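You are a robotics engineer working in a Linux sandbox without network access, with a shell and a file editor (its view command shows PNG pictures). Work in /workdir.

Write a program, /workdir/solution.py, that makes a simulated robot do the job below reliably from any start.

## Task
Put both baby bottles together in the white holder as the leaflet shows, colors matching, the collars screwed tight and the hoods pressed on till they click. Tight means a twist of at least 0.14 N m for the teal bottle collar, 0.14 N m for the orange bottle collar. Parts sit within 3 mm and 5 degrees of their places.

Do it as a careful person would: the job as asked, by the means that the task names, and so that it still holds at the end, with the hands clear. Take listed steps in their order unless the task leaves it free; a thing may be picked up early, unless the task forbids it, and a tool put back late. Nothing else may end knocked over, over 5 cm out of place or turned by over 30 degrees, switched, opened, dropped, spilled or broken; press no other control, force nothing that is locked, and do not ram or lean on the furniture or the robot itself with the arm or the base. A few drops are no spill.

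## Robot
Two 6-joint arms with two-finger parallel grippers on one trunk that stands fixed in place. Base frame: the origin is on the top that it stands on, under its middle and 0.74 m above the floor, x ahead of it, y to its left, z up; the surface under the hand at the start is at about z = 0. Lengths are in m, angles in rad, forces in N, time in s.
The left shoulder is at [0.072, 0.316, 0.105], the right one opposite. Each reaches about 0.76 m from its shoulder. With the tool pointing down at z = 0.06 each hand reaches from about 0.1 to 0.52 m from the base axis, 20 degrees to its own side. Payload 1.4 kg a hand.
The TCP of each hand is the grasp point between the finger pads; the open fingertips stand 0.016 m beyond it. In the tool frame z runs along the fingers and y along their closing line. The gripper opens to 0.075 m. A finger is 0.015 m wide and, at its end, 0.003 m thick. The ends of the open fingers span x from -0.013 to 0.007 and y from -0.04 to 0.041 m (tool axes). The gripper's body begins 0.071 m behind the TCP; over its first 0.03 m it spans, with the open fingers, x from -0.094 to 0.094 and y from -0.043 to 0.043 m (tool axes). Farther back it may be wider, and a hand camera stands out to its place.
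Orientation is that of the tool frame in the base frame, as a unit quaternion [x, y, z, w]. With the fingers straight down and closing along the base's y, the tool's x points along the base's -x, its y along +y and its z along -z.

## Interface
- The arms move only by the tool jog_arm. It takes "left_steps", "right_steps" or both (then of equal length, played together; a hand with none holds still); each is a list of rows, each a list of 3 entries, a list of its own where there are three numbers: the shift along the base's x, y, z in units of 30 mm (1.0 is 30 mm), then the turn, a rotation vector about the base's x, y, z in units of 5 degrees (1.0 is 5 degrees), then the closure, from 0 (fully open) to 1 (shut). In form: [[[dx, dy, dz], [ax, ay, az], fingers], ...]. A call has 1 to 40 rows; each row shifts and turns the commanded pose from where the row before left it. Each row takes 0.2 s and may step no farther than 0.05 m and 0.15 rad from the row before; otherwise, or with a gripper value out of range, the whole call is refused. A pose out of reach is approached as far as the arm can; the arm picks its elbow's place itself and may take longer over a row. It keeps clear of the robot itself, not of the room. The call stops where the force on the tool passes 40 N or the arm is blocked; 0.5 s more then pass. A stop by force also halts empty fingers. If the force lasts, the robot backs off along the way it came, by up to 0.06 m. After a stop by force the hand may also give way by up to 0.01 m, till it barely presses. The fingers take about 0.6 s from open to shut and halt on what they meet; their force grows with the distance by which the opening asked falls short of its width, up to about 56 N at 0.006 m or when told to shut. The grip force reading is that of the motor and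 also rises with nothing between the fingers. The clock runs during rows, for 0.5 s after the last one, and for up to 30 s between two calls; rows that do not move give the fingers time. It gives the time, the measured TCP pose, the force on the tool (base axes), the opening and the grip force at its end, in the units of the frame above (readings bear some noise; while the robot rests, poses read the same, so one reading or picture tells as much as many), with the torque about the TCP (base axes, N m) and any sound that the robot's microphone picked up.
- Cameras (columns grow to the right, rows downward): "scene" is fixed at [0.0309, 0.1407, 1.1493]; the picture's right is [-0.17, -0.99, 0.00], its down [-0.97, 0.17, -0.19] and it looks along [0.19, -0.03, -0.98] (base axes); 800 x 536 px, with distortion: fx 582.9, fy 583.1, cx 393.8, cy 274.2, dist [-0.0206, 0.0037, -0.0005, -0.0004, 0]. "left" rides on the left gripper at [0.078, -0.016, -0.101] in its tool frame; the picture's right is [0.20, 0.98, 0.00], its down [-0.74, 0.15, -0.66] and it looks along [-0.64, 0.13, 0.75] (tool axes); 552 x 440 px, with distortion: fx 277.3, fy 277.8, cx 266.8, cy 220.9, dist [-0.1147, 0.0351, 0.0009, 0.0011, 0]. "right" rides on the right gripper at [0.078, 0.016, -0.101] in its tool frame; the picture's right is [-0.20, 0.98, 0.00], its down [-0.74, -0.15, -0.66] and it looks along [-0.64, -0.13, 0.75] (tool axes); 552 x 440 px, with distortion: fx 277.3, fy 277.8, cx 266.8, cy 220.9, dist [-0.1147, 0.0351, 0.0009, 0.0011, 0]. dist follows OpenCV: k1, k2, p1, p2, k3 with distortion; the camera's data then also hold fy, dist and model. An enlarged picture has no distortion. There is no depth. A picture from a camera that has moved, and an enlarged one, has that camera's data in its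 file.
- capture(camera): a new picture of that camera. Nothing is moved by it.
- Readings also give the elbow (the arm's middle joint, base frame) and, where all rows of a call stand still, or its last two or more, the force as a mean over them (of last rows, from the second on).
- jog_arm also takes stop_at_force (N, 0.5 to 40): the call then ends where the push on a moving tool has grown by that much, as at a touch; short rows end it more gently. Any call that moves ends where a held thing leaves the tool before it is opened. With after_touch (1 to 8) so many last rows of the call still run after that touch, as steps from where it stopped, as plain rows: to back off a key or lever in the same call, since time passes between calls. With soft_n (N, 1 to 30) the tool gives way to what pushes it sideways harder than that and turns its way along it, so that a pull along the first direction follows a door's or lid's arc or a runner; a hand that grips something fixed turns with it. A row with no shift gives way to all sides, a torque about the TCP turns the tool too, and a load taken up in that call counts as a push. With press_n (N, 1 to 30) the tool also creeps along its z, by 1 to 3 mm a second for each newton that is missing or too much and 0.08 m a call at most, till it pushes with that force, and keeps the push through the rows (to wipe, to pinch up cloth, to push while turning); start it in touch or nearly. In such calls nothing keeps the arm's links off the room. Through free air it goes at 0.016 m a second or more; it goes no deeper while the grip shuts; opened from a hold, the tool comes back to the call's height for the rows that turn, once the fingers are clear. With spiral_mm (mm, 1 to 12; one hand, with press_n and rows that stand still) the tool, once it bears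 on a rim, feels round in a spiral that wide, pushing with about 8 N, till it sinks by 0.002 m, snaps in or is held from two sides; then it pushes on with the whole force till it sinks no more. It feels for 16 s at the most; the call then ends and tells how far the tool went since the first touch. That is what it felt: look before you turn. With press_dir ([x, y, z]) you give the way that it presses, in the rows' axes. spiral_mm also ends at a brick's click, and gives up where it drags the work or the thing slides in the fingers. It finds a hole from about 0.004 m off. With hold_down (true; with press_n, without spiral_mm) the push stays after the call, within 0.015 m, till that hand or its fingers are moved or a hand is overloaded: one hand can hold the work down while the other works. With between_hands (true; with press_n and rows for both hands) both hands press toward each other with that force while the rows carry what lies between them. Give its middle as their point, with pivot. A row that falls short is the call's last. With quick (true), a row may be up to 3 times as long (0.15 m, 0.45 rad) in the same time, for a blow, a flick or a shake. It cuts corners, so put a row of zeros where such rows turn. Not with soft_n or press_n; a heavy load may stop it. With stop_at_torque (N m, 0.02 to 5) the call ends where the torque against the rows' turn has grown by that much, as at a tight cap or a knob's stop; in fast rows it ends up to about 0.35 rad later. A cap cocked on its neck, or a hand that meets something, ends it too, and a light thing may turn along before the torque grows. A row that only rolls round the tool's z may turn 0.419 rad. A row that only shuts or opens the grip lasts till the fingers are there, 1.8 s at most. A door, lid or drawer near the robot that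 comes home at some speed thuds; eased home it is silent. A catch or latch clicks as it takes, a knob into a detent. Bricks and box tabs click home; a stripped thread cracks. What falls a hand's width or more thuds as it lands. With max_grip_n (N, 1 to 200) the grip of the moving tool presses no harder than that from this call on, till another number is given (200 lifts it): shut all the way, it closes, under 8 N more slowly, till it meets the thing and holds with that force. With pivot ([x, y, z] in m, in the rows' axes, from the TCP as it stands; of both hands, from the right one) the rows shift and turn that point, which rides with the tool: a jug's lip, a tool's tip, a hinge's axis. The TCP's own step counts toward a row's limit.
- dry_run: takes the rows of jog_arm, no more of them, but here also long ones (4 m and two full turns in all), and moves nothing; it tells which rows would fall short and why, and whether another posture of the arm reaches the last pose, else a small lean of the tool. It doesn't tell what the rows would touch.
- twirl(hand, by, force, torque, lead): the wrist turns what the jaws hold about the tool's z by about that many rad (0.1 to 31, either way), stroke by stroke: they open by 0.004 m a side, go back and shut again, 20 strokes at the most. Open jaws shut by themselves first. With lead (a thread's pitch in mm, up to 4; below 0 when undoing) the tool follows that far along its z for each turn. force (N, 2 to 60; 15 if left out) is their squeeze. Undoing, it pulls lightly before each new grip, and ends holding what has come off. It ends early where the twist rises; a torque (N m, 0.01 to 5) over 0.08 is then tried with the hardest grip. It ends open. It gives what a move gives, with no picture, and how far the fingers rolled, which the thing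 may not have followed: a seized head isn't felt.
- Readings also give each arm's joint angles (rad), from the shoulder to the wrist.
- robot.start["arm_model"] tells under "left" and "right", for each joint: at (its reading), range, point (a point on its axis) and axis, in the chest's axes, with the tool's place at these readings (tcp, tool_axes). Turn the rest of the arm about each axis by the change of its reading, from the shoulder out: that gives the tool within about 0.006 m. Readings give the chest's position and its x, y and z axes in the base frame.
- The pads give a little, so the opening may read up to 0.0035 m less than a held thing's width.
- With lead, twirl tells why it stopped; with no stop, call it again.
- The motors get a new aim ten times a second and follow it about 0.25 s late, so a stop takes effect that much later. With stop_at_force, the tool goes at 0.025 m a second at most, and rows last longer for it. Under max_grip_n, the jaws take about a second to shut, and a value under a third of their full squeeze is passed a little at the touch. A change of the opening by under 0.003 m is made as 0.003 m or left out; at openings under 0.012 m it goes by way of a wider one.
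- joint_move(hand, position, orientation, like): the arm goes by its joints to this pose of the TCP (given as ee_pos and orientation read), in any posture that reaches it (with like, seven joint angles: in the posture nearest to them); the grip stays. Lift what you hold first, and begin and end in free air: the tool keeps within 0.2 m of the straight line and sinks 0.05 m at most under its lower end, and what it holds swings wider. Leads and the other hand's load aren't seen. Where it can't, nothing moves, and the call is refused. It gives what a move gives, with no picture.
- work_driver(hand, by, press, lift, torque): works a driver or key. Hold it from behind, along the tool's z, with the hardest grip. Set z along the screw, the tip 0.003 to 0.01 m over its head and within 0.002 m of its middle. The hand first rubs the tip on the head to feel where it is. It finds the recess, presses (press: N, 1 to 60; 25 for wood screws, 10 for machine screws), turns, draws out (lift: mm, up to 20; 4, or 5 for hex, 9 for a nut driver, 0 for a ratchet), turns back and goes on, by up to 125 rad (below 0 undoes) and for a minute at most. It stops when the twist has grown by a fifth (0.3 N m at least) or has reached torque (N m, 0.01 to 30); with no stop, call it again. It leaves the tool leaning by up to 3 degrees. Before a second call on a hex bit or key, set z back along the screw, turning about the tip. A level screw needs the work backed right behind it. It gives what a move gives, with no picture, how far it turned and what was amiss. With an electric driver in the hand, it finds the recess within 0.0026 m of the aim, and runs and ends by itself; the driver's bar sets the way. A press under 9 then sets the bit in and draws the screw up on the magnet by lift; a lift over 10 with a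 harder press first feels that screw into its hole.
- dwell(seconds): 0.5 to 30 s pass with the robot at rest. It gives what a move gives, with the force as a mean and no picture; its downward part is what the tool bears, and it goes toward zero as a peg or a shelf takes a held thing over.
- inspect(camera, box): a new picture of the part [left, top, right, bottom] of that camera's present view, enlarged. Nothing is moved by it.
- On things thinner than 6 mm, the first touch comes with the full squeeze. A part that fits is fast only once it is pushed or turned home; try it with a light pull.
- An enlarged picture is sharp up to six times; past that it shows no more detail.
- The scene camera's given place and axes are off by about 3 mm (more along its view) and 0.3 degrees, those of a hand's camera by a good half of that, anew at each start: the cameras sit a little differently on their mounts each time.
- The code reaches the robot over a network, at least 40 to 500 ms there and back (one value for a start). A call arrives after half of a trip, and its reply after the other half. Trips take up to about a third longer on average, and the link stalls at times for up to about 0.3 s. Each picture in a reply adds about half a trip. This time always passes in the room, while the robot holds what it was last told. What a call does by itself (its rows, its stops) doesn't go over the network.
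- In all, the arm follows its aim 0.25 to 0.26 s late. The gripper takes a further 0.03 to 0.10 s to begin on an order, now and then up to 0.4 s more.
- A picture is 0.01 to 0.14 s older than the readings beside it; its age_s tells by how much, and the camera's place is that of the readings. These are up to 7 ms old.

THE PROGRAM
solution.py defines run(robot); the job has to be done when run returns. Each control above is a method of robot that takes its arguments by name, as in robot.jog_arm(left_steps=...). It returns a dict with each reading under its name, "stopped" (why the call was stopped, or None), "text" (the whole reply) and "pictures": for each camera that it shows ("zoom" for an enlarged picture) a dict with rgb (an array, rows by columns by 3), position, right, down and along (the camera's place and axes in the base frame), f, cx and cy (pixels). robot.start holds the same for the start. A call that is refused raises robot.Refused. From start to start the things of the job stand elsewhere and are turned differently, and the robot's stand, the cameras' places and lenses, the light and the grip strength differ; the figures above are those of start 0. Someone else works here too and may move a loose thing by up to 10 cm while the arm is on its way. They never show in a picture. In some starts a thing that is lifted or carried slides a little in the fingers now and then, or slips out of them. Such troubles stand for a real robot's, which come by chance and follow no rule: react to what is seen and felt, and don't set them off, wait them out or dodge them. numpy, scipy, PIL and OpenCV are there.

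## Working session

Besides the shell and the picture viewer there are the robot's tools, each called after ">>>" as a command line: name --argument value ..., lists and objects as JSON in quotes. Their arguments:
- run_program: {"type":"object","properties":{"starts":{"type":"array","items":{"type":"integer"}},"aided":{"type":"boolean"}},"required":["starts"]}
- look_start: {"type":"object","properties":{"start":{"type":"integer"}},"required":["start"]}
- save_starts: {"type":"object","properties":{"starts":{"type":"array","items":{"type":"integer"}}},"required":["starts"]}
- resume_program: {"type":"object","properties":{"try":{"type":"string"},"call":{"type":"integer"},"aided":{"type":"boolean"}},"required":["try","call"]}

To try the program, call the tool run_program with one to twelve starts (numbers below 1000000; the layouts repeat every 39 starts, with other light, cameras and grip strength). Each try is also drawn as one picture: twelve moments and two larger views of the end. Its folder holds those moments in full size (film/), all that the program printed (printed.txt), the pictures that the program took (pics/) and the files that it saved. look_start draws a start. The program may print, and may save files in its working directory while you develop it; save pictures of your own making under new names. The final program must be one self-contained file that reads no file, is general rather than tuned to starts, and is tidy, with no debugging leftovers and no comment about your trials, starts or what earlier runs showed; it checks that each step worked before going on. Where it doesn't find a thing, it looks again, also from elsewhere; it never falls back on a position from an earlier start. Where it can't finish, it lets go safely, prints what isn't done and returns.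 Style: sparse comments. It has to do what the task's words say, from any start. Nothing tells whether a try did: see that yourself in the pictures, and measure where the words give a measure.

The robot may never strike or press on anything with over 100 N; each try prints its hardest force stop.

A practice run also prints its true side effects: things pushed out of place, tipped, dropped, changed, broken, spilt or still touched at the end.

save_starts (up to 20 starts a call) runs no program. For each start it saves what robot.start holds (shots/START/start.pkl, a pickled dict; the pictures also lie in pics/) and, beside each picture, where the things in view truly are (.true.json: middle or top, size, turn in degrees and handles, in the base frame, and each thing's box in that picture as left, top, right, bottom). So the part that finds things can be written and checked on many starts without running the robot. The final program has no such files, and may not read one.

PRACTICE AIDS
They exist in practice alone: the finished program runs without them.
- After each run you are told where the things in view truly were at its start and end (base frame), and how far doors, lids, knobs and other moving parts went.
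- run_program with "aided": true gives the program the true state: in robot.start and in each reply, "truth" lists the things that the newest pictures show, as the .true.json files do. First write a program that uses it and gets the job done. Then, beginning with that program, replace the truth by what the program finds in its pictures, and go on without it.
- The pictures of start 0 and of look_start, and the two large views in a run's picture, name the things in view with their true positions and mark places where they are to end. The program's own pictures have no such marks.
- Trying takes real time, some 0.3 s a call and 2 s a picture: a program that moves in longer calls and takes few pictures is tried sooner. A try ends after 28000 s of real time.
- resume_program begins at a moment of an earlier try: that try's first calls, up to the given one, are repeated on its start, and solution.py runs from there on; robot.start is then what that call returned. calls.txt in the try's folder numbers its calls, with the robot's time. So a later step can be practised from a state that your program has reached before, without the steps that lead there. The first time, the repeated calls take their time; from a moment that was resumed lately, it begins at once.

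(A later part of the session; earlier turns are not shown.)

```bash
cd /workdir; cat src/kin.py src/vis.py
```

```text
import numpy as np
import cv2
from scipy.spatial.transform import Rotation as Rot

UP = np.array([0.0, 0.0, 1.0])


def unit(v):
    v = np.asarray(v, float)
    return v / np.maximum(np.linalg.norm(v, axis=-1, keepdims=True), 1e-12)


def rot(v):
    return Rot.from_rotvec(v).as_matrix()


def rotvec(R):
    return Rot.from_matrix(R).as_rotvec()


def pose(R, p):
    T = np.zeros(np.broadcast_shapes(np.shape(R)[:-2], np.shape(p)[:-1]) + (4, 4))
    T[..., :3, :3], T[..., :3, 3], T[..., 3, 3] = R, p, 1
    return T


def inv(T):
    return pose(T[:3, :3].T, -T[:3, :3].T @ T[:3, 3])


def tool_axes(heading, tilt=0.0):
    """Closing line level; the fingers lean from straight down toward the heading."""
    return rot([0, 0, heading]) @ rot([0, -tilt, 0]) @ np.diag([-1.0, 1.0, -1.0])


class Kin:
    UPPER, FORE, BEND, WRIST, HAND, CRANK = 0.264, 0.25224, 0.24017, 0.074, 0.1663, 0.044
    LO = np.array([-2.583, -1.536, 0.035, -1.536, 0.035, -2.059])
    HI = np.array([3.019, 2.059, 3.054, 1.536, 3.107, 2.059])

    def __init__(self, side):
        self.s = 1.0 if side == 'right' else -1.0
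        self.base = np.array([0.06, -0.3 * self.s, 0.105])

    def chain(self, q):
        """Joint points, joint axes and tool pose for joint angles q (..., 6)."""
        q = np.asarray(q, float)
        a = self.s * q[..., 0]
        zero = np.zeros_like(a)
        out = np.stack([np.cos(a), np.sin(a), zero], -1)
        lat = np.stack([-np.sin(a), np.cos(a), zero], -1)
        ray = lambda t: out * np.sin(t)[..., None] + UP * np.cos(t)[..., None]
        sh = self.base + 0.02 * out
        el = sh + self.UPPER * ray(q[..., 1])
        w4 = el + self.FORE * ray(q[..., 1] + q[..., 2] - self.BEND)
        phi = q[..., 1] + q[..., 2] + q[..., 3]
        d, n = ray(phi), ray(phi + np.pi / 2)
        w5 = w4 + self.WRIST * d
        b = (self.s * (q[..., 4] - np.pi / 2))[..., None]
        z = d * np.cos(b) - lat * np.sin(b)
        y0 = lat * np.cos(b) + d * np.sin(b)
        c = (self.s * q[..., 5])[..., None]
        x = n * np.cos(c) + y0 * np.sin(c)
        R = np.stack([x, np.cross(z, x), z], -1)
        p = w5 + self.HAND * z + self.CRANK * x
        points = np.stack([self.base + 0 * sh, sh, el, w4, w5, w5], -2)
        axes = np.stack([self.s * UP + 0 * sh, lat, lat, lat, self.s * n, self.s * z], -2)
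        return points, axes, R, p

    def fk(self, q):
        return pose(*self.chain(q)[2:])

    def ik(self, R, p):
        """Joint angles (..., 6) with the elbow up, and the margin to the nearest limit."""
        R, p = np.asarray(R, float), np.asarray(p, float)
        x, z = R[..., 0], R[..., 2]
        w = p - self.HAND * z - self.CRANK * x - self.base
        a = np.arctan2(w[..., 1], w[..., 0])
        zero = np.zeros_like(a)
        out = np.stack([np.cos(a), np.sin(a), zero], -1)
        lat = np.stack([-np.sin(a), np.cos(a), zero], -1)
        dot = lambda u, v: np.sum(u * v, -1)
        b = -np.arcsin(np.clip(dot(z, lat), -1, 1))
        phi = (np.arctan2(dot(z, out), z[..., 2] + zero) + 0.8) % (2 * np.pi) - 0.8
        d = out * np.sin(phi)[..., None] + UP * np.cos(phi)[..., None]
        n = out * np.cos(phi)[..., None] - UP * np.sin(phi)[..., None]
        y0 = lat * np.cos(b)[..., None] + d * np.sin(b)[..., None]
        c = np.arctan2(dot(x, y0), dot(x, n))
        r = dot(w, out) - 0.02 - self.WRIST * np.sin(phi)
        h = w[..., 2] - self.WRIST * np.cos(phi)
        cos = (r * r + h * h - self.UPPER ** 2 - self.FORE ** 2) / (2 * self.UPPER * self.FORE)
        e = np.arccos(np.clip(cos, -1, 1))
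        q2 = np.arctan2(r, h) - np.arctan2(self.FORE * np.sin(e), self.UPPER + self.FORE * np.cos(e))
        q3 = e + self.BEND
        q = np.stack([self.s * a, q2, q3, phi - q2 - q3, np.pi / 2 + self.s * b, self.s * c], -1)
        margin = np.minimum(q - self.LO, self.HI - q).min(-1)
        return q, np.minimum(margin, np.where(np.abs(cos) < 1, e - 0.3, -1.0))


TINT = np.array([[0, 0, 0], [-.75, .45, .45], [.7, 0, -.7], [-.65, 0, .75], [0, .3, .95], [-.4, .2, .9]])
ANY, TEAL, ORANGE, BLUE, WHITE, CREAM = range(6)


def twist(x):
    return pose(rot(x[3:]), x[:3])


def untwist(T):
    return np.r_[T[:3, 3], rotvec(T[:3, :3])]


def carry(T, P):
    return np.asarray(P) @ T[:3, :3].T + T[:3, 3]


class View:
    """An undistorted picture with its camera."""

    def __init__(self, pic):
        self.rgb, self.f, self.c = pic['rgb'], pic['f'], np.array([pic['cx'], pic['cy']])
        self.h, self.w = self.rgb.shape[:2]
        if pic.get('dist') is not None:
            K = lambda fy: np.array([[self.f, 0, self.c[0]], [0, fy, self.c[1]], [0, 0, 1]])
            self.rgb = cv2.undistort(self.rgb, K(pic['fy']), np.asarray(pic['dist'], float), None, K(self.f))
        u, _, vt = np.linalg.svd(np.stack([pic['right'], pic['down'], pic['along']], 1))
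        self.T = pose(u @ vt, pic['position'])
        self.blurs = {}

    def soft(self, sigma):
        if sigma not in self.blurs:
            self.blurs[sigma] = cv2.GaussianBlur(self.rgb.astype(np.float32), (0, 0), sigma) + 12
        return self.blurs[sigma]

    def logs(self, sigma):
        return np.log(self.soft(sigma))

    def pixel(self, C):
        return self.f * C[..., :2] / np.maximum(C[..., 2:], 1e-3) + self.c

    def project(self, P):
        return self.pixel(carry(inv(self.T), P))

    def inside(self, uv, edge=2):
        return (uv[..., 0] > edge) & (uv[..., 0] < self.w - 1 - edge) & (uv[..., 1] > edge) & (uv[..., 1] < self.h - 1 - edge)

    def at_height(self, uv, z):
        d = np.concatenate([(np.asarray(uv, float) - self.c) / self.f, np.ones(np.shape(uv)[:-1] + (1,))], -1) @ self.T[:3, :3].T
        return self.T[:3, 3] + d * ((z - self.T[2, 3]) / d[..., 2:])


def sample(image, uv):
    uv = uv.astype(np.float32)
    return cv2.remap(image, uv[..., 0], uv[..., 1], cv2.INTER_LINEAR, borderMode=cv2.BORDER_REPLICATE)


def circle_edge(r, z, tint, sign=1, n=48, centre=(0, 0)):
    """Edge samples: point, tangent, direction away from the tinted side, tint."""
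    a = (np.arange(n) + 0.5) * 2 * np.pi / n
    out = np.stack([np.cos(a), np.sin(a), 0 * a], 1)
    return np.c_[r * out + [centre[0], centre[1], z], np.cross(UP, out), sign * out, np.full(n, tint)]


def line_edge(a, b, out, tint, n):
    a, b = np.asarray(a, float), np.asarray(b, float)
    t = ((np.arange(n) + 0.5) / n)[:, None]
    return np.c_[a + (b - a) * t, np.tile(np.r_[unit(b - a), out, tint], (n, 1))]


class Holder:
    HALF, TOP, HOLE, RING, BORE = (0.0996, 0.0476), 0.032, 0.052, 0.0377, 0.0305

    def edges(self, eye):
        (a, b), z = self.HALF, self.TOP
        E = []
        for x, tint in ((-self.HOLE, TEAL), (self.HOLE, ORANGE)):
            E += [circle_edge(self.RING, z, tint, 1, 48, (x, 0)), circle_edge(self.BORE, z, tint, -1, 32, (x, 0))]
        for s in (-1, 1):
            if s * eye[1] < b:
                E.append(line_edge([-a, s * b, z], [a, s * b, z], [0, s, 0], WHITE, 40))
            if s * eye[0] < a:
                E.append(line_edge([s * a, -b, z], [s * a, b, z], [s, 0, 0], WHITE, 20))
        return np.vstack(E)


def image_edges(view, E, T):
    """Pixel, outward normal and camera point of edge samples E of a body at T in the camera frame."""
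    C = carry(T, E[:, :3])
    uv = view.pixel(C)
    t = unit(view.pixel(C + 1e-4 * E[:, 3:6] @ T[:3, :3].T) - uv)
    n = np.stack([t[:, 1], -t[:, 0]], 1)
    away = view.pixel(C + 1e-4 * E[:, 6:9] @ T[:3, :3].T) - uv
    return uv, n * np.where(np.sum(n * away, 1) < 0, -1, 1)[:, None], C


def responses(view, uv, n, tint, step, half):
    """Edge strength along each normal at offsets -half..half steps."""
    sigma = 0.8 if step < 1.5 else 2 ** round(np.log2(step * 0.6))
    s = np.arange(-half - 4, half + 5) * step
    t = np.stack([-n[:, 1], n[:, 0]], 1) * 1.5 * step
    line = uv[:, None] + n[:, None] * s[None, :, None]
    col = sum(sample(view.soft(sigma), line + k * t[:, None]) for k in (-1, 0, 1)) / 3
    d = 2 * (col[:, 3:-5] - col[:, 5:-3]) / (col[:, :-8] + col[:, 8:])
    signed = np.einsum('nkc,nc->nk', d, TINT[tint])
    r = np.where((tint == ANY)[:, None], 0.7 * np.linalg.norm(d, axis=2), signed)
    return r * view.inside(line[:, 4:-4])


def find_edges(view, uv, n, tint, step, half):
    """Offset in pixels of the likeliest edge on each normal, and its weight."""
    r = responses(view, uv, n, tint, step, half)
    k = np.arange(-half, half + 1)
    peak = np.zeros_like(r, bool)
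    peak[:, 1:-1] = (r[:, 1:-1] >= r[:, :-2]) & (r[:, 1:-1] > r[:, 2:])
    strength = np.clip(r, 0, None) ** 2
    strength = strength / (strength + 0.12 ** 2)
    i = np.clip(np.argmax(peak * strength * np.exp(-(k / half) ** 2), 1), 1, 2 * half - 1)
    rows = np.arange(len(r))
    lo, mid, hi = r[rows, i - 1], r[rows, i], r[rows, i + 1]
    shift = np.clip(0.5 * (lo - hi) / np.minimum(lo - 2 * mid + hi, -1e-6), -0.5, 0.5)
    return (k[i] + shift) * step, peak[rows, i] * strength[rows, i]


def edge_jacobian(view, C, n, T):
    """Change of the normal offsets with a small twist of the body in its own frame."""
    g = np.c_[n, -np.sum(n * C[:, :2], 1) / C[:, 2]] * (view.f / C[:, 2:]) @ T[:3, :3]
    return np.c_[g, np.cross(carry(inv(T), C), g)]
```

```bash
cd /workdir; cat src/arm.py dev/util.py dev/e4.py
```

```text
def adjoint(T):
    R, (x, y, z) = T[:3, :3], T[:3, 3]
    A = np.zeros((6, 6))
    A[:3, :3] = A[3:, 3:] = R
    A[:3, 3:] = np.array([[0, -z, y], [z, 0, -x], [-y, x, 0]]) @ R
    return A


def shifted(T, d):
    T = np.array(T)
    T[..., :3, 3] += d
    return T


def gap(A, B):
    return np.linalg.norm(A[:3, 3] - B[:3, 3]), np.linalg.norm(rotvec(A[:3, :3] @ B[:3, :3].T))


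class Block:
    """A box or a round post (half sizes r, r, h) to keep clear of."""

    def __init__(self, T, half, round=False):
        self.T, self.half, self.round = T, np.asarray(half, float), round
        self.back, self.reach = inv(T), np.linalg.norm(self.half)

    def distance(self, P):
        L = np.abs(carry(self.back, P))
        if self.round:
            d = np.stack([np.hypot(L[..., 0], L[..., 1]) - self.half[0], L[..., 2] - self.half[2]], -1)
        else:
            d = L - self.half
        return np.linalg.norm(np.maximum(d, 0), axis=-1) + np.minimum(d.max(-1), 0)


def post(x, y, r, top):
    return Block(pose(np.eye(3), [x, y, 0]), [r, r, top], True)


def rod(a, b, r):
    a, b = np.asarray(a, float), np.asarray(b, float)
    return Block(pose(frame_along(b - a), (a + b) / 2), [r, r, np.linalg.norm(b - a) / 2], True)


def frame_along(z):
    """Axes with the given z and a level y."""
    z = unit(z)
    y = np.cross(UP, z) if abs(z[2]) < 0.999 else np.cross(z, [1, 0, 0])
    return np.stack([np.cross(unit(y), z), unit(y), z], 1)


# Balls (x, y beyond the pad, z, radius) that cover a finger, and the rest of the hand.
FINGER = np.array([(3.5, 1.5, 12.5, 3.5), (-3, 1.5, 12.5, 3.5), (3, 2, 5, 4), (-4, 2, 5, 4), (-10, 2, 4, 4),
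                   (2, 3, -4, 5), (-8, 3, -4, 5), (-17, 3, -6, 5), (0, 6, -16, 7), (-14, 6, -16, 7), (-28, 6, -20, 7),
                   (-3, 9, -30, 10), (-22, 9, -30, 10), (-42, 9, -35, 10), (-6, 14, -48, 14), (-32, 14, -48, 14),
                   (-58, 14, -50, 14), (-82, 14, -57, 13)]) / 1000
PALM = np.array([(x, y, -76, 16) for x in (-7, -32, -57, -82) for y in (-29, 0, 29)] +
                [(-44, 0, -108, 34), (-44, 0, -140, 33), (-44, 0, -175, 32), (-85, 0, -98, 20)]) / 1000
STALK = np.array([(0, 3, -117, 12), (22, 7, -116, 12), (44, 11, -114, 12), (64, 14, -112, 12), (87, 17, -110, 22)]) / 1000
FIXTURES = [post(0, 0, 0.057, 0.13), rod([0, 0, 0.1], [-0.2, 0, 0.55], 0.035)]
for _y in (-0.3, 0.3):
    FIXTURES += [post(0.06, _y, 0.052, 0.15), Block(pose(np.eye(3), [0.06, _y, 0]), [0.038, 0.102, 0.022])]


class Arm:
    """One arm, with a model of how its true pose differs from its readings."""
    DEG = np.pi / 180
    MEAN = np.r_[0, 0, 0, np.array([0, -0.5, 0, 0, 0, 0, 0, 0, 0, 0.16, 0.16, 0.5, 0.5]) * DEG]
    SIGMA = np.r_[0.006, 0.006, 0.005, np.array([0.5, 0.8, 0.4, 0.7, 0.8, 1.0, 2.5, 3, 2.5, 0.06, 0.08, 0.4, 0.6]) * DEG]

    def __init__(self, side):
        self.side, self.kin = side, Kin(side)
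        self.error = self.MEAN.copy()
        self.load = None
        self.closure, self.opening = 0.0, 0.075

    def sag(self, q, error):
        P, A, R, p = self.kin.chain(q)
        masses = [(1.2, (P[..., 1, :] + P[..., 2, :]) / 2), (1.0, (P[..., 2, :] + P[..., 3, :]) / 2),
                  (0.45, (P[..., 3, :] + P[..., 4, :]) / 2), (1.0, p + R @ [-0.042, 0, -0.113])]
        dq = np.zeros(np.shape(q)) + error[6:12]
        for j in range(1, 5):
            moment = sum(m * (c - P[..., j, :]) for m, c in masses[j - 1:])
            dq[..., j] += error[11 + j] * 9.81 * np.sum(A[..., j, :] * np.cross(UP, moment), -1)
        return dq

    def footing(self, error):
        return pose(np.eye(3), self.kin.base) @ twist(error[:6]) @ pose(np.eye(3), -self.kin.base)

    def true(self, q, error=None):
        error = self.error if error is None else error
        return self.footing(error) @ self.kin.fk(q + self.sag(q, error))

    def jacobian(self, q):
        back = inv(self.true(q))
        return np.stack([untwist(back @ self.true(q, self.error + d)) / 1e-4 for d in np.eye(16) * 1e-4], 1)

    def solve(self, T):
        """Joint readings that truly put the tool at T (..., 4, 4), and their margin to limits and singularities."""
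        T = inv(self.footing(self.error)) @ T
        true, margin = self.kin.ik(T[..., :3, :3], T[..., :3, 3])
        q = true - self.sag(true - self.error[6:12], self.error)
        return q, np.where(margin < -0.2, margin, self.freedom(q))

    def freedom(self, q):
        P = self.kin.chain(q)[0]
        out = np.sum((P[..., 4, :2] - P[..., 0, :2]) * unit(P[..., 1, :2] - P[..., 0, :2]), -1)
        lo, hi = np.maximum(self.kin.LO, [-2.2, -9, 0.5, -9, 0.25, -9]), np.minimum(self.kin.HI, [2.2, 9, 9, 9, 2.89, 9])
        return np.minimum(np.minimum(q - lo, hi - q).min(-1), (out - 0.06) * 4)

    def hand_balls(self, opening):
        fingers = FINGER + [0, opening / 2, 0, 0]
        return np.vstack([fingers, fingers * [1, -1, 1, 1], PALM, STALK * [1, self.kin.s, 1, 1]])

    def balls(self, q, opening=None, load=None):
        """Centres (..., n, 3) and radii of balls that cover the links, the hand and a load (balls in tool axes)."""
        P, A, R, p = self.kin.chain(q + self.sag(q, self.error))
        sh, el, w4, w5 = (P[..., i, :] for i in range(1, 5))
        knee = el + 0.045 * np.cross(unit(w4 - el), A[..., 1, :])
        links = [(sh + (el - sh) * t, 0.045) for t in (0.25, 0.5, 0.75)] + [(el, 0.055), (knee, 0.05)]
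        links += [(knee + (w4 - knee) * t, 0.04) for t in (0.2, 0.4, 0.6, 0.8)]
        links += [(w4, 0.047), (w5 - 0.055 * self.kin.s * A[..., 4, :], 0.045)]
        hand = self.hand_balls(self.opening if opening is None else opening)
        if load is not None:
            hand = np.vstack([hand, load])
        C = np.concatenate([np.stack([c for c, _ in links], -2), p[..., None, :] + hand[:, :3] @ np.swapaxes(R, -1, -2)], -2)
        return carry(self.footing(self.error), C), np.r_[[r for _, r in links], hand[:, 3]]


LINKS = 11


def clearance(arm, Q, blocks, other=None, opening=None, load=None, floor=0.0):
    """Least distance, up to 0.05 m, of the arm at each of Q (n, 6) from the blocks, the table and both arms."""
    C, r = arm.balls(Q, opening, load)
    D = np.minimum(C[..., 2] - floor - r, 0.05)
    D[:, :3] = 0.05
    for b in blocks + FIXTURES:
        near = np.linalg.norm(C - b.T[:3, 3], axis=-1) < b.reach + r + 0.05
        if np.allclose(b.T[:2, 3], arm.kin.base[:2]):
            near[:, :4] = False
        if near.any():
            D[near] = np.minimum(D[near], b.distance(C[near]) - np.broadcast_to(r, near.shape)[near])
    D = D.min(1)
    free = np.r_[LINKS:LINKS + 2 * len(FINGER) + 12, LINKS + 2 * len(FINGER) + len(PALM):len(r)]
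    own = np.linalg.norm(C[:, free, None] - C[:, None, :9], axis=-1) - r[free, None] - r[:9]
    D = np.minimum(D, own.min((1, 2)) + 0.004)
    if other is not None:
        O, s = other
        for c, radius in zip(O, s):
            near = np.linalg.norm(C[:, [3, 7, 9, LINKS]] - c, axis=-1).min(1) < 0.3
            if near.any():
                D[near] = np.minimum(D[near], (np.linalg.norm(C[near] - c, axis=-1) - r).min(1) - radius - 0.008)
    return D


LEVER = np.array([0.45, 0.45, 0.4, 0.27, 0.2, 0.13])


def between(a, b, step=0.02):
    n = int(np.linalg.norm((b - a) * LEVER) / step) + 1
    return a + (b - a) * np.linspace(0, 1, n + 1)[:, None]


def find_route(arm, start, goal, room, rng, margin=0.02):
    """Joint waypoints from start to goal that keep the margin, or less only close to the ends; None if there are none."""
    ends = np.array([start, goal])
    tight, cramped = room(ends) - 0.003, arm.freedom(ends) - 0.01

    def ok(Q):
        away = np.linalg.norm((Q[:, None] - ends) * LEVER, axis=-1)
        need = np.minimum(margin, (tight + 0.25 * np.maximum(away - 0.02, 0)).min(1))
        return (room(Q) >= need) & (arm.freedom(Q) >= np.minimum(0.02, (cramped + 0.2 * away).min(1)))

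    def clear(a, b):
        return ok(between(a, b)).all()

    def grow(tree, target):
        i = int(np.argmin(np.linalg.norm((np.array([q for q, _ in tree]) - target) * LEVER, axis=1)))
        Q = between(tree[i][0], target)
        good = ok(Q)
        n = len(Q) if good.all() else int(np.argmin(good))
        for k in sorted({*range(5, n, 5), n - 1} if n > 1 else ()):
            tree.append((Q[k], i))
            i = len(tree) - 1
        return n == len(Q), n > 1

    def trace(tree):
        i, out = len(tree) - 1, []
        while i is not None:
            out.append(tree[i][0])
            i = tree[i][1]
        return out

    if clear(start, goal):
        return [start, goal]
    trees = [[(start, None)], [(goal, None)]]
    for i in range(500):
        a, b = trees[i % 2], trees[1 - i % 2]
        target = start + (goal - start) * rng.uniform(0, 1) + rng.normal(0, 0.2 + i / 400, 6) - [0, 0.25, 0.25, 0, 0, 0]
        if grow(a, np.clip(target, arm.kin.LO, arm.kin.HI))[1] and grow(b, a[-1][0])[0]:
            path = trace(trees[0])[::-1] + trace(trees[1])
            out, k = [start], 0
            while k < len(path) - 1:
                k = next((j for j in range(len(path) - 1, k + 1, -1) if clear(path[k], path[j])), k + 1)
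                out.append(path[k])
            return out
    return None

import pickle, time
LOG = []
def meas(r, h):
    return pose(Rot.from_quat(r[h + '_orientation']).as_matrix(), r[h + '_ee_pos'])
def show(tag, r, h, T=None):
    M = meas(r, h)
    s = '%s t=%.1f %s p=%s F=%s M=%s op=%.4f g=%.1f stop=%s' % (tag, r['t'], h, np.round(M[:3, 3] * 1000, 1), r[h + '_force'], r[h + '_torque'], r[h + '_opening'], r[h + '_gripper_force'], r['stopped'])
    if T is not None:
        s += ' dp=%s dr=%s' % (np.round((M[:3, 3] - T[:3, 3]) * 1000, 1), np.round(np.degrees(rotvec(M[:3, :3] @ T[:3, :3].T)), 2))
    print(s)
def rows_to(A, B, grip, n=None, step=0.03):
    dp, dr = B[:3, 3] - A[:3, 3], rotvec(B[:3, :3] @ A[:3, :3].T)
    n = n or max(1, int(np.ceil(max(np.linalg.norm(dp) / step, np.linalg.norm(dr) / 0.12))))
    return [[(dp / n / 0.03).tolist(), (np.degrees(dr) / n / 5).tolist(), grip]] * n
def cam_proj(pic, P):
    d = np.atleast_2d(P) - pic['position']
    x, y, z = d @ pic['right'], d @ pic['down'], d @ pic['along']
    x, y = x / z, y / z
    if 'dist' in pic:
        k1, k2, p1, p2, _ = pic['dist']; r2 = x * x + y * y; g = 1 + k1 * r2 + k2 * r2 * r2
        x, y = x * g + 2 * p1 * x * y + p2 * (r2 + 2 * x * x), y * g + p1 * (r2 + 2 * y * y) + 2 * p2 * x * y
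    return np.stack([pic['f'] * x + pic['cx'], pic.get('fy', pic['f']) * y + pic['cy']], -1), z
class Dev:
    def __init__(self, robot):
        self.robot = robot; self.r = robot.start
        self.K = {h: Kin(h) for h in ('left', 'right')}
        self.C = {h: meas(self.r, h) for h in self.K}
        self.g = {h: 0 for h in self.K}
        self.pics = robot.start['pictures']
        self.cam = {h: inv(self.C[h]) @ pose(np.stack([self.pics[h][k] for k in ('right', 'down', 'along')], 1), self.pics[h]['position']) for h in self.K}
        self.log = []
    def q(self, h, T=None):
        T = self.C[h] if T is None else T
        return self.K[h].ik(T[:3, :3], T[:3, 3])
    def rows(self, h, rows, **k):
        for i in range(0, len(rows), 40):
            self.r = self.robot.jog_arm(**{h + '_steps': rows[i:i + 40]}, **k)
        return self.r
    def line(self, h, T, g=None, n=None, step=0.03, **k):
        if g is not None: self.g[h] = g
        r = self.rows(h, rows_to(self.C[h], T, self.g[h], n, step), **k); self.C[h] = T
        show('line', r, h, T); return r
    def joint(self, h, T):
        (q0, _), (q1, m) = self.q(h), self.q(h, T)
        assert m > 0, (q1, m)
        n = 1
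        while True:
            Ts = [self.K[h].fk(q0 + (q1 - q0) * i / n) for i in range(n + 1)]
            if all(np.linalg.norm(a[:3, 3] - b[:3, 3]) < .04 and np.linalg.norm(rotvec(b[:3, :3] @ a[:3, :3].T)) < .14 for a, b in zip(Ts, Ts[1:])): break
            n += 1
        r = self.rows(h, [rows_to(a, b, self.g[h], 1)[0] for a, b in zip(Ts, Ts[1:])] + rows_to(T, T, self.g[h]))
        self.C[h] = T; show('joint', r, h, T); return r
    def view(self, c):
        if c == 'scene': return self.pics['scene']
        T = meas(self.r, c) @ self.cam[c]
        return dict(self.pics[c], position=T[:3, 3], right=T[:3, 0], down=T[:3, 1], along=T[:3, 2])
    def zoom(self, c, P, size, tag=''):
        v = self.view(c); uv, z = cam_proj(v, P); u, w = uv[0]; s = size / 2 * v['f'] / z[0]
        H, W = v['rgb'].shape[:2]
        box = [int(max(0, u - s)), int(max(0, w - s)), int(min(W, u + s)), int(min(H, w + s))]
        try: p = self.robot.inspect(camera=c, box=box)['pictures']['zoom']
        except self.robot.Refused as e: print('refused', box, e); return
        self.log.append(dict(tag=tag, cam=c, pic=p, r={k: v for k, v in self.r.items() if k != 'pictures'}, box=box)); return p
    def cap(self, c, tag=''):
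        p = self.robot.capture(camera=c)['pictures'][c]
        self.log.append(dict(tag=tag, cam=c, pic=p, r={k: v for k, v in self.r.items() if k != 'pictures'})); return p
    def save(self):
        pickle.dump(self.log, open('log.pkl', 'wb')); print(' ' * 3000)
def truth_blocks(things, skip=()):
    B = []
    for o in things:
        if o['name'] in skip: continue
        T = pose(rot([0, 0, np.radians(o['yaw'])]), o['centre']); s = np.array(o['size']) / 2
        if o['tilt'] > 45: B.append(post(*o['centre'][:2], s[2] + .005, 0.045))
        elif o['name'] in ('bottle holder', 'drying stand'): B.append(Block(T, s))
        elif o['name'] != 'leaflet': B.append(Block(T, s, True))
    return B
def run(robot):
    d = Dev(robot); rng = np.random.default_rng(0)
    A = {h: Arm(h) for h in d.K}
    for a in A.values(): a.error[:] = 0
    things = robot.start['truth']
    fixed = [Block(pose(rot([0, 0.49, 0]), [0.57, 0.0, 0.133]), [0.01, 0.25, 0.16])]
    def go(h, q):
        o = 'left' if h == 'right' else 'right'
        room = lambda Q: clearance(A[h], Q, truth_blocks(things) + fixed, A[o].balls(d.q(o)[0]))
        t0 = time.time()
        path = find_route(A[h], d.q(h)[0], q, room, rng, 0.03); print('route', path and len(path), time.time() - t0)
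        if path is None: return False
        for p in path[1:]: d.joint(h, A[h].kin.fk(p))
        return True
    home = np.array([-0.7, -0.5, 1.5, 1.2, 1.57, 0])
    for h in A: go(h, home)
    for h, names in (('right', ['wide teat', 'teal bottle collar', 'teal bottle hood']), ('left', ['short baby bottle', 'tall baby bottle', 'long vent tube', 'short vent tube', 'bottle holder'])):
        for name in names:
            for tilt in (0.0, 0.35, 0.72):
                o = min((o for o in things if o['name'] == name), key=lambda o: o['centre'][1]); P = np.array(o['centre'])
                size = max(o['size']) if 'holder' not in name else 0.12
                best = None
                for head in np.arange(0, 6.28, 0.15):
                    for dist in (0.17, 0.2, 0.24):
                        dist += size - 0.04
                        R = tool_axes(head, tilt); ray = R @ unit([-0.5, 0, 0.86])
                        T = pose(R, P - dist * ray - R @ [0.078, 0, -0.101]); q, m = A[h].solve(T)
                        if m < 0.03: continue
                        c = clearance(A[h], q[None], truth_blocks(things) + fixed)[0]
                        sc = min(c, .03) * 10 - dist - 0.02 * np.abs(q - d.q(h)[0]).sum()
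                        if 'tube' in name: sc += 0.3 * abs(np.cos(head - np.radians(o['yaw'])))
                        if c > 0.015 and (best is None or sc > best[0]): best = (sc, q)
                if best is None or not go(h, best[1]): print('none', name, tilt); continue
                things = d.r.get('truth', things)
                o = min((o for o in things if o['name'] == name), key=lambda o: o['centre'][1])
                d.zoom(h, o['centre'], size * 1.05 + 0.03, name); d.log[-1]['o'] = o
        go(h, home)
    d.save()
```

View /workdir/v/a.png

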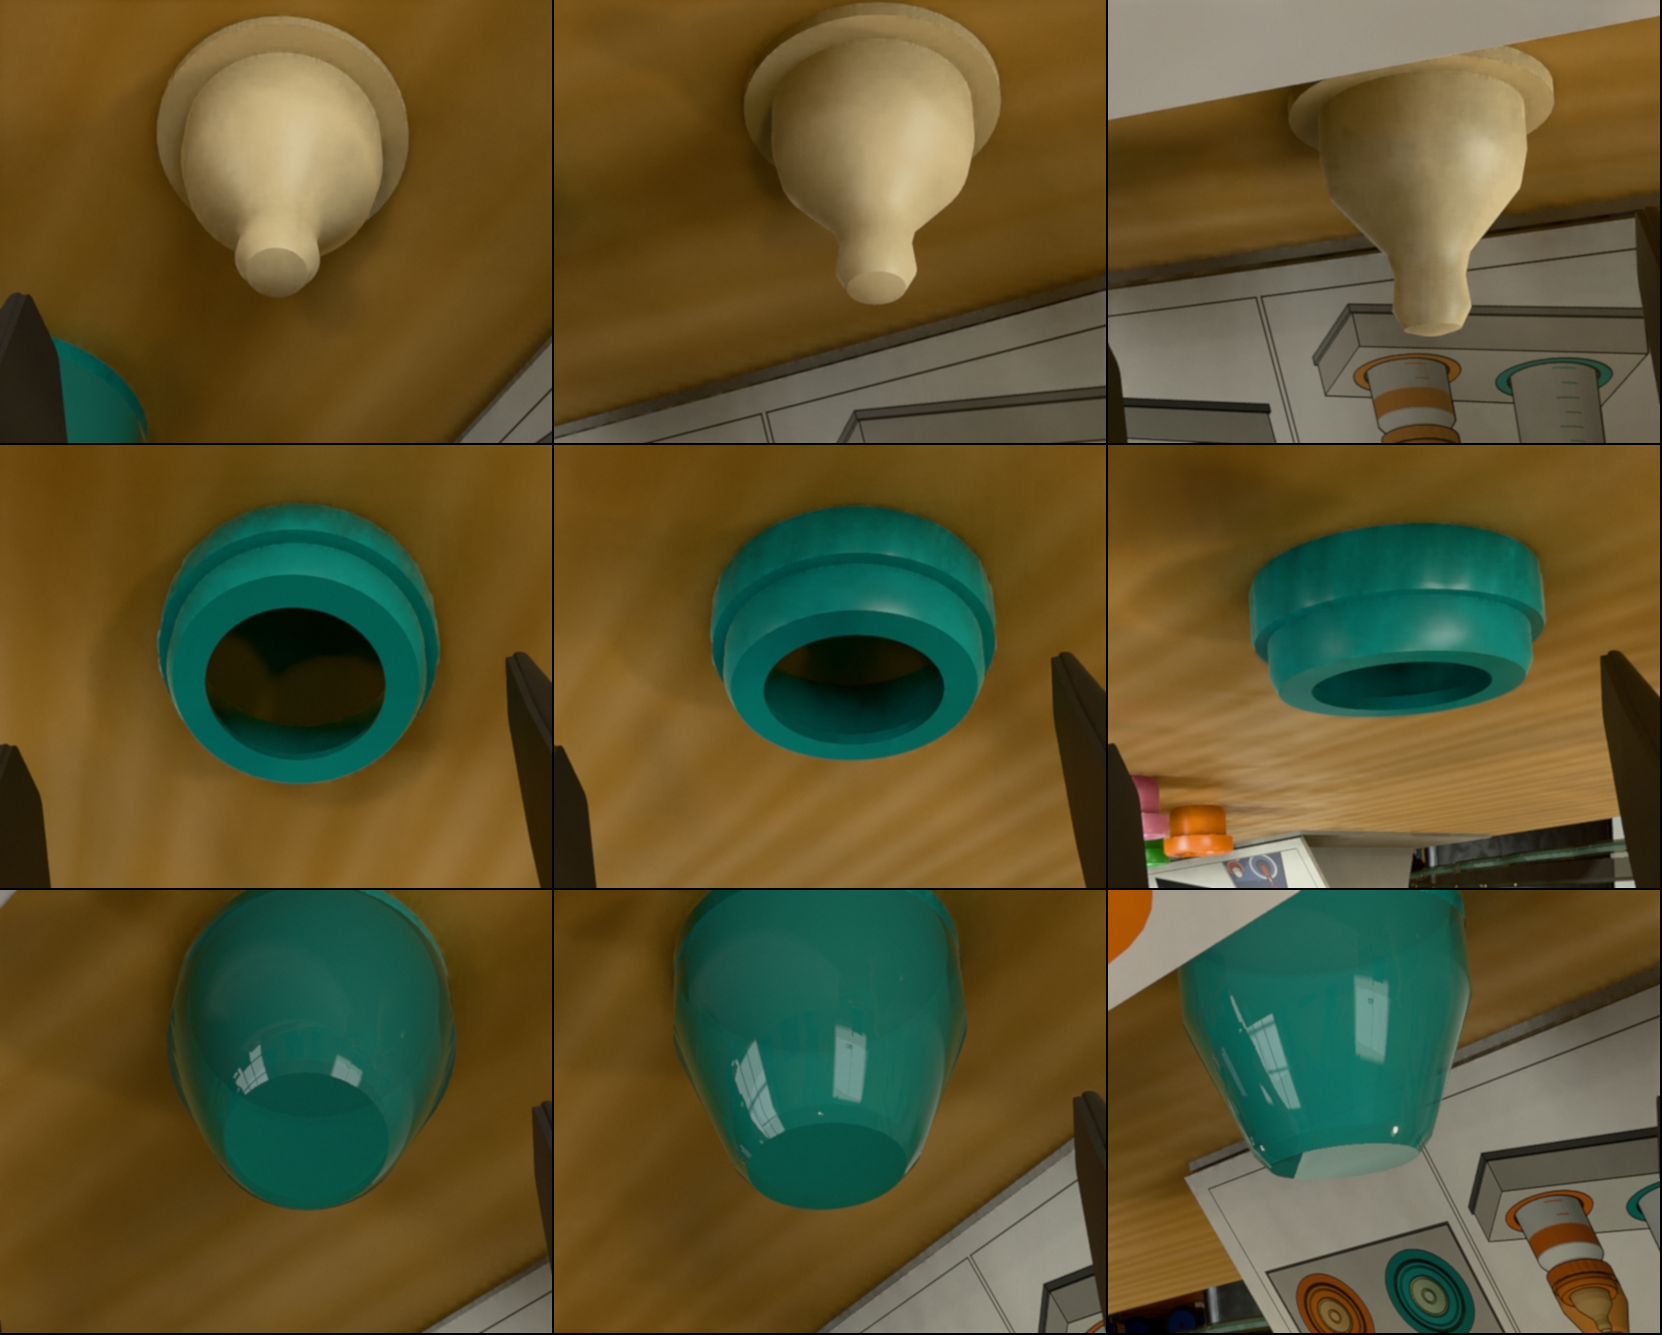

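View /workdir/v/b.png

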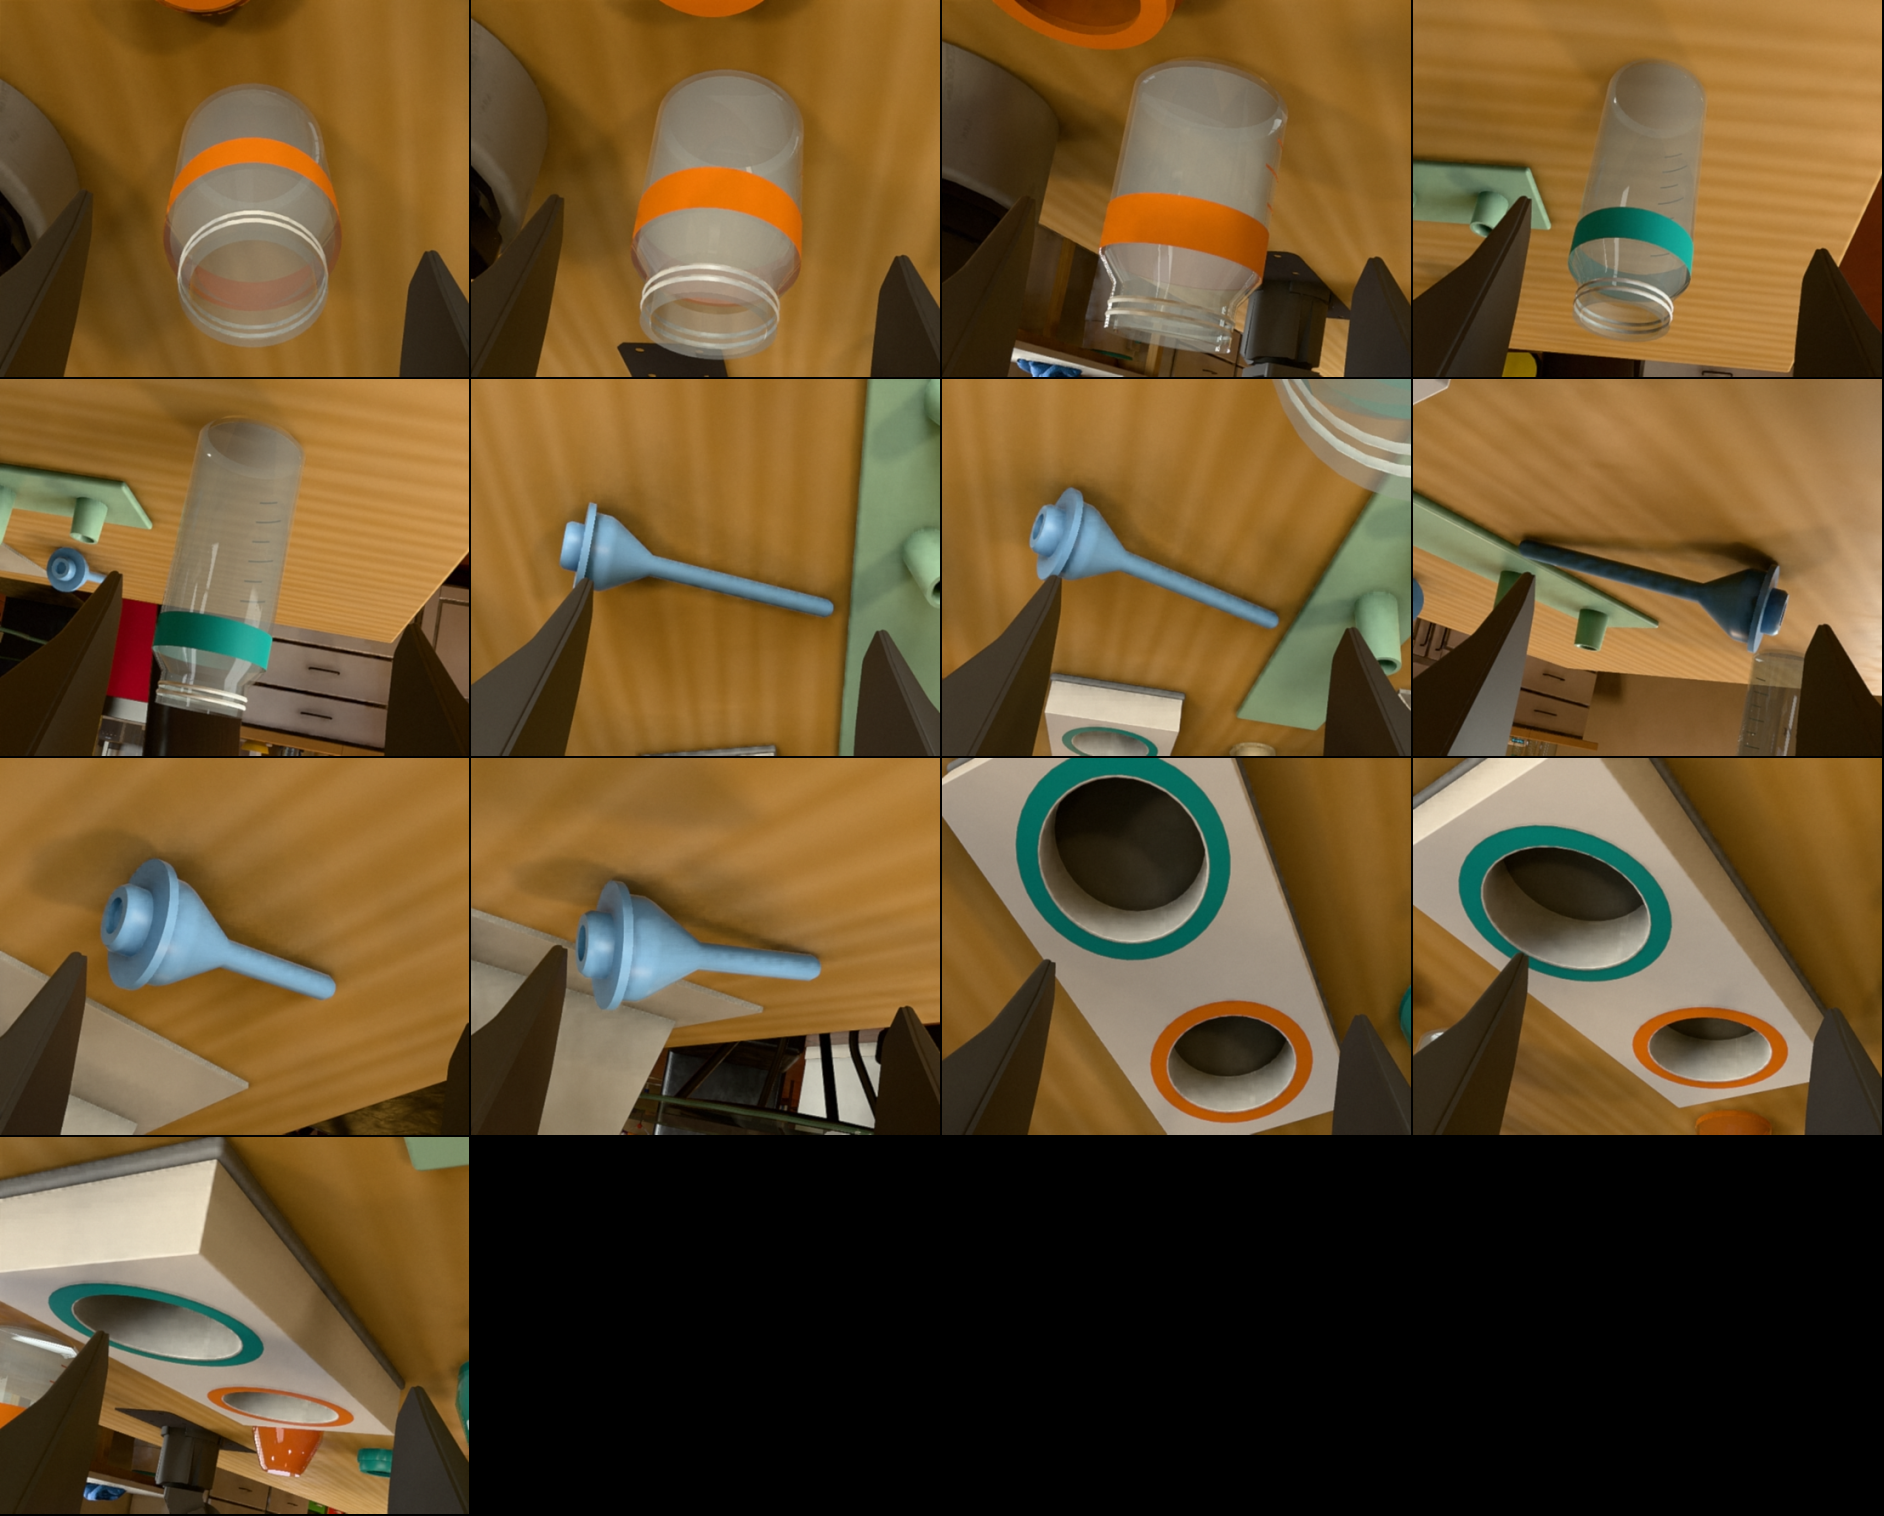

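View /workdir/start0/pics/000_scene.png

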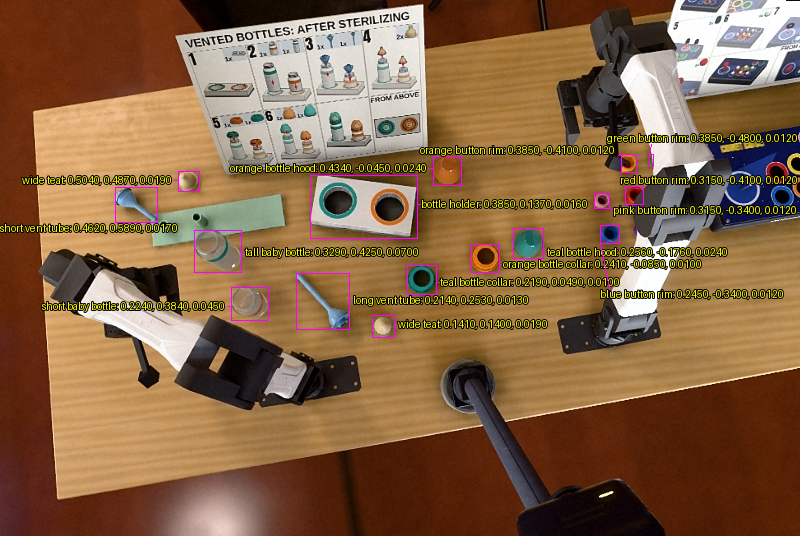

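```bash
cd /workdir; cat dev/cal1.py; python -c "
import pickle,numpy as np
L=pickle.load(open('runs/009_start38/log.pkl','rb'))
for i,e in enumerate(L): print(i,e['tag'],e['cam'],round(e['pic']['f']),e['pic']['rgb'].shape,e['o']['centre'],e['o']['yaw'],e['o']['tilt'])
print(L[0]['o'], L[0]['r'].keys())
"; cat shots/0/pics/000_scene.true.json | head -c 1500
```

```text
exec(open('src/kin.py').read()); exec(open('src/vis.py').read()); exec(open('dev/util.py').read())
import sys; sys.path.insert(0,'dev'); from mont import mont
def coarse(v,sh,T,rad):
    E=sh.edges(inv(T)[:3,3]); uv,n,C=image_edges(v,E,T); tint=E[:,9].astype(int)
    L=v.logs(4); gx=cv2.Sobel(L,-1,1,0); gy=cv2.Sobel(L,-1,0,1)
    g=np.arange(-rad,rad+1,5.); D=np.stack(np.meshgrid(g,g),-1).reshape(-1,2)
    P=uv[None]+D[:,None]
    r=-(np.einsum('dnc,nc->dn',sample(gx,P),TINT[tint])*n[:,0]+np.einsum('dnc,nc->dn',sample(gy,P),TINT[tint])*n[:,1])
    d=D[np.argmax(np.clip(r,0,.4).sum(1))]
    a=unit(np.r_[(uv.mean(0)-v.c)/v.f,1]); b=unit(np.r_[(uv.mean(0)+d-v.c)/v.f,1])
    return pose(rot(np.cross(a,b)),[0,0,0])@T
def fit(v,sh,T):
    for step in (4,4,4,2,2,1,1,1):
        E=sh.edges(inv(T)[:3,3]); uv,n,C=image_edges(v,E,T)
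        d,w=find_edges(v,uv,n,E[:,9].astype(int),step,5); J=edge_jacobian(v,C,n,T); x=np.zeros(6)
        for k in range(6):
            ww=w/(1+((d-J@x)/(step*(2 if k<2 else .7)))**2)**2
            x=np.linalg.solve(J.T@(J*ww[:,None])+np.eye(6)*1,J.T@(ww*d))
        T=T@twist(x)
    return T,E,uv+n*d[:,None],n,ww
if __name__=='__main__':
  from scipy.optimize import least_squares
  sh=Holder()
  for rnd in range(1):
    obs=[];ims=[]
    for run,(x,y,a) in (('007_start29',(.295,0,-90)),('007_start38',(.285,.016,-89))):
      H=pose(rot([0,0,np.radians(a)]),[x,y,0])
      for e in pickle.load(open(f'runs/{run}/log.pkl','rb')):
        v=View(e['pic']); T=coarse(v,sh,inv(v.T)@H,90); T,E,m,n,w=fit(v,sh,T)
        obs.append(dict(run=run,cam=e['cam'],v=v,T=T,m=m,n=n,w=w,eye=inv(T)[:3,3],H=H,r=e['r'],q0=e.get('q0')))
        im=v.rgb[:,:,::-1].copy()
        for p in image_edges(v,E,T)[0]: cv2.circle(im,tuple(np.round(p).astype(int)),2,(255,0,255),-1)
        ims.append(im)
    def setp(p): Holder.HALF=(p[0],p[1]);Holder.HOLE,Holder.RING,Holder.BORE=p[2:5]
    def res(p):
        setp(np.r_[0.1,p]);R=[]
        for o in obs:
            E=sh.edges(o['eye'])
            if len(E)!=len(o['m']): continue
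            uv,n,C=image_edges(o['v'],E,o['T']); d=np.sum((o['m']-uv)*n,1); J=edge_jacobian(o['v'],C,n,o['T']); s=np.sqrt(o['w'])
            R.append(s*(d-J@np.linalg.lstsq(J*s[:,None],d*s,rcond=None)[0]))
        return np.concatenate(R)
    s=least_squares(res,[.048,.052,.038,.03],diff_step=1e-4); print(s.x,np.std(s.fun)); setp(np.r_[.1,s.x])
  print(np.round([o['w'].mean() for o in obs],2))
  mont(ims[1:9],'v/a.png',4,.7)
  pickle.dump([dict({k:o[k] for k in('run','cam','T','H','r','q0')},Tc=o['v'].T,w=o['w'].mean()) for o in obs],open('dev/cal1.pkl','wb'))
0 wide teat right 1000 (443, 552, 3) [0.412, 0.025, 0.019] 153.0 0
1 wide teat right 1158 (443, 552, 3) [0.412, 0.025, 0.019] 153.0 0
2 wide teat right 992 (443, 552, 3) [0.412, 0.025, 0.019] 153.0 0
3 teal bottle collar right 894 (443, 552, 3) [0.269, -0.326, 0.01] 18.0 0
4 teal bottle collar right 894 (443, 552, 3) [0.269, -0.326, 0.01] 18.0 0
5 teal bottle collar right 887 (443, 552, 3) [0.269, -0.326, 0.01] 18.0 0
6 teal bottle hood right 1035 (443, 552, 3) [0.395, -0.067, 0.024] 67.0 0
7 teal bottle hood right 1044 (443, 552, 3) [0.395, -0.067, 0.024] 67.0 0
8 teal bottle hood right 1229 (443, 552, 3) [0.395, -0.067, 0.024] 67.0 0
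9 short baby bottle left 743 (443, 552, 3) [0.12, -0.017, 0.045] 83.0 0
10 short baby bottle left 742 (443, 552, 3) [0.12, -0.017, 0.045] 83.0 0
11 short baby bottle left 747 (443, 552, 3) [0.12, -0.017, 0.045] 83.0 0
12 tall baby bottle left 637 (443, 552, 3) [0.312, 0.46, 0.07] 114.0 0
13 tall baby bottle left 637 (443, 552, 3) [0.312, 0.46, 0.07] 114.0 0
14 long vent tube left 633 (443, 552, 3) [0.301, 0.261, 0.013] -117.0 83
15 long vent tube left 637 (443, 552, 3) [0.301, 0.261, 0.013] -117.0 83
16 long vent tube left 634 (443, 552, 3) [0.301, 0.261, 0.013] -117.0 83
17 short vent tube left 851 (443, 552, 3) [0.581, 0.263, 0.013] -85.0 79
18 short vent tube left 743 (443, 552, 3) [0.581, 0.263, 0.013] -85.0 79
19 bottle holder left 670 (443, 552, 3) [0.285, 0.016, 0.016] -89.0 0
20 bottle holder left 671 (443, 552, 3) [0.285, 0.016, 0.016] -89.0 0
21 bottle holder left 676 (443, 552, 3) [0.285, 0.016, 0.016] -89.0 0
{'name': 'wide teat', 'centre': [0.412, 0.025, 0.019], 'size': [0.042, 0.042, 0.038], 'yaw': 153.0, 'tilt': 0, 'foot_top_z': [0.0, 0.038]} dict_keys(['stopped', 'text', 't', 'left_ee_pos', 'left_orientation', 'left_force', 'left_torque', 'left_opening', 'left_gripper_force', 'left_joint angles', 'left_elbow', 'right_ee_pos', 'right_orientation', 'right_force', 'right_torque', 'right_opening', 'right_gripper_force', 'right_joint angles', 'right_elbow', "right joints allow a turn about the tool's z of", 'chest position', 'chest axes', 'truth'])
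{"time_s": 0.0, "things": [{"name": "bottle holder", "centre": [0.385, 0.137, 0.016], "size": [0.204, 0.1, 0.032], "yaw": -107.0, "tilt": 0, "foot_top_z": [0.0, 0.032], "box": [310, 175, 417, 238]}, {"name": "tall baby bottle", "centre": [0.329, 0.425, 0.07], "size": [0.056, 0.056, 0.14], "yaw": -85.0, "tilt": 0, "foot_top_z": [0.0, 0.14], "box": [194, 230, 241, 272]}, {"name": "long vent tube", "centre": [0.214, 0.253, 0.013], "size": [0.042, 0.042, 0.141], "yaw": -54.0, "tilt": 83, "foot_top_z": [-0.021, 0.047], "box": [296, 273, 349, 329]}, {"name": "wide teat", "centre": [0.504, 0.487, 0.019], "size": [0.042, 0.042, 0.038], "yaw": 59.0, "tilt": 0, "foot_top_z": [0.0, 0.038], "box": [178, 171, 199, 191]}, {"name": "short baby bottle", "centre": [0.224, 0.384, 0.045], "size": [0.056, 0.056, 0.09], "yaw": 131.0, "tilt": 0, "foot_top_z": [0.0, 0.09], "box": [231, 287, 268, 320]}, {"name": "short vent tube", "centre": [0.462, 0.589, 0.017], "size": [0.042, 0.042, 0.091], "yaw": 135.0, "tilt": 82, "foot_top_z": [-0.01, 0.043], "box": [115, 187, 157, 222]}, {"name": "wide teat", "centre": [0.141, 0.14, 0.019], "size": [0.042, 0.042, 0.038], "yaw": -16.0, "tilt": 0, "foot_top_z": [0.0, 0.038], "box": [372, 315, 394, 337]}, {"name": "teal bottle collar", "centre": [0.219, 0.049, 0.01], "size": [0.056, 0.056, 0.02], "yaw": 161.0, "tilt": 0, "foot_top_z": [0.0, 0.02], "box": [407, 265, 436, 294]}, {"name": "teal bottle hood", "centre": [0.256, -0.176, 0.024], "size": [0.056, 0.056, 
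```

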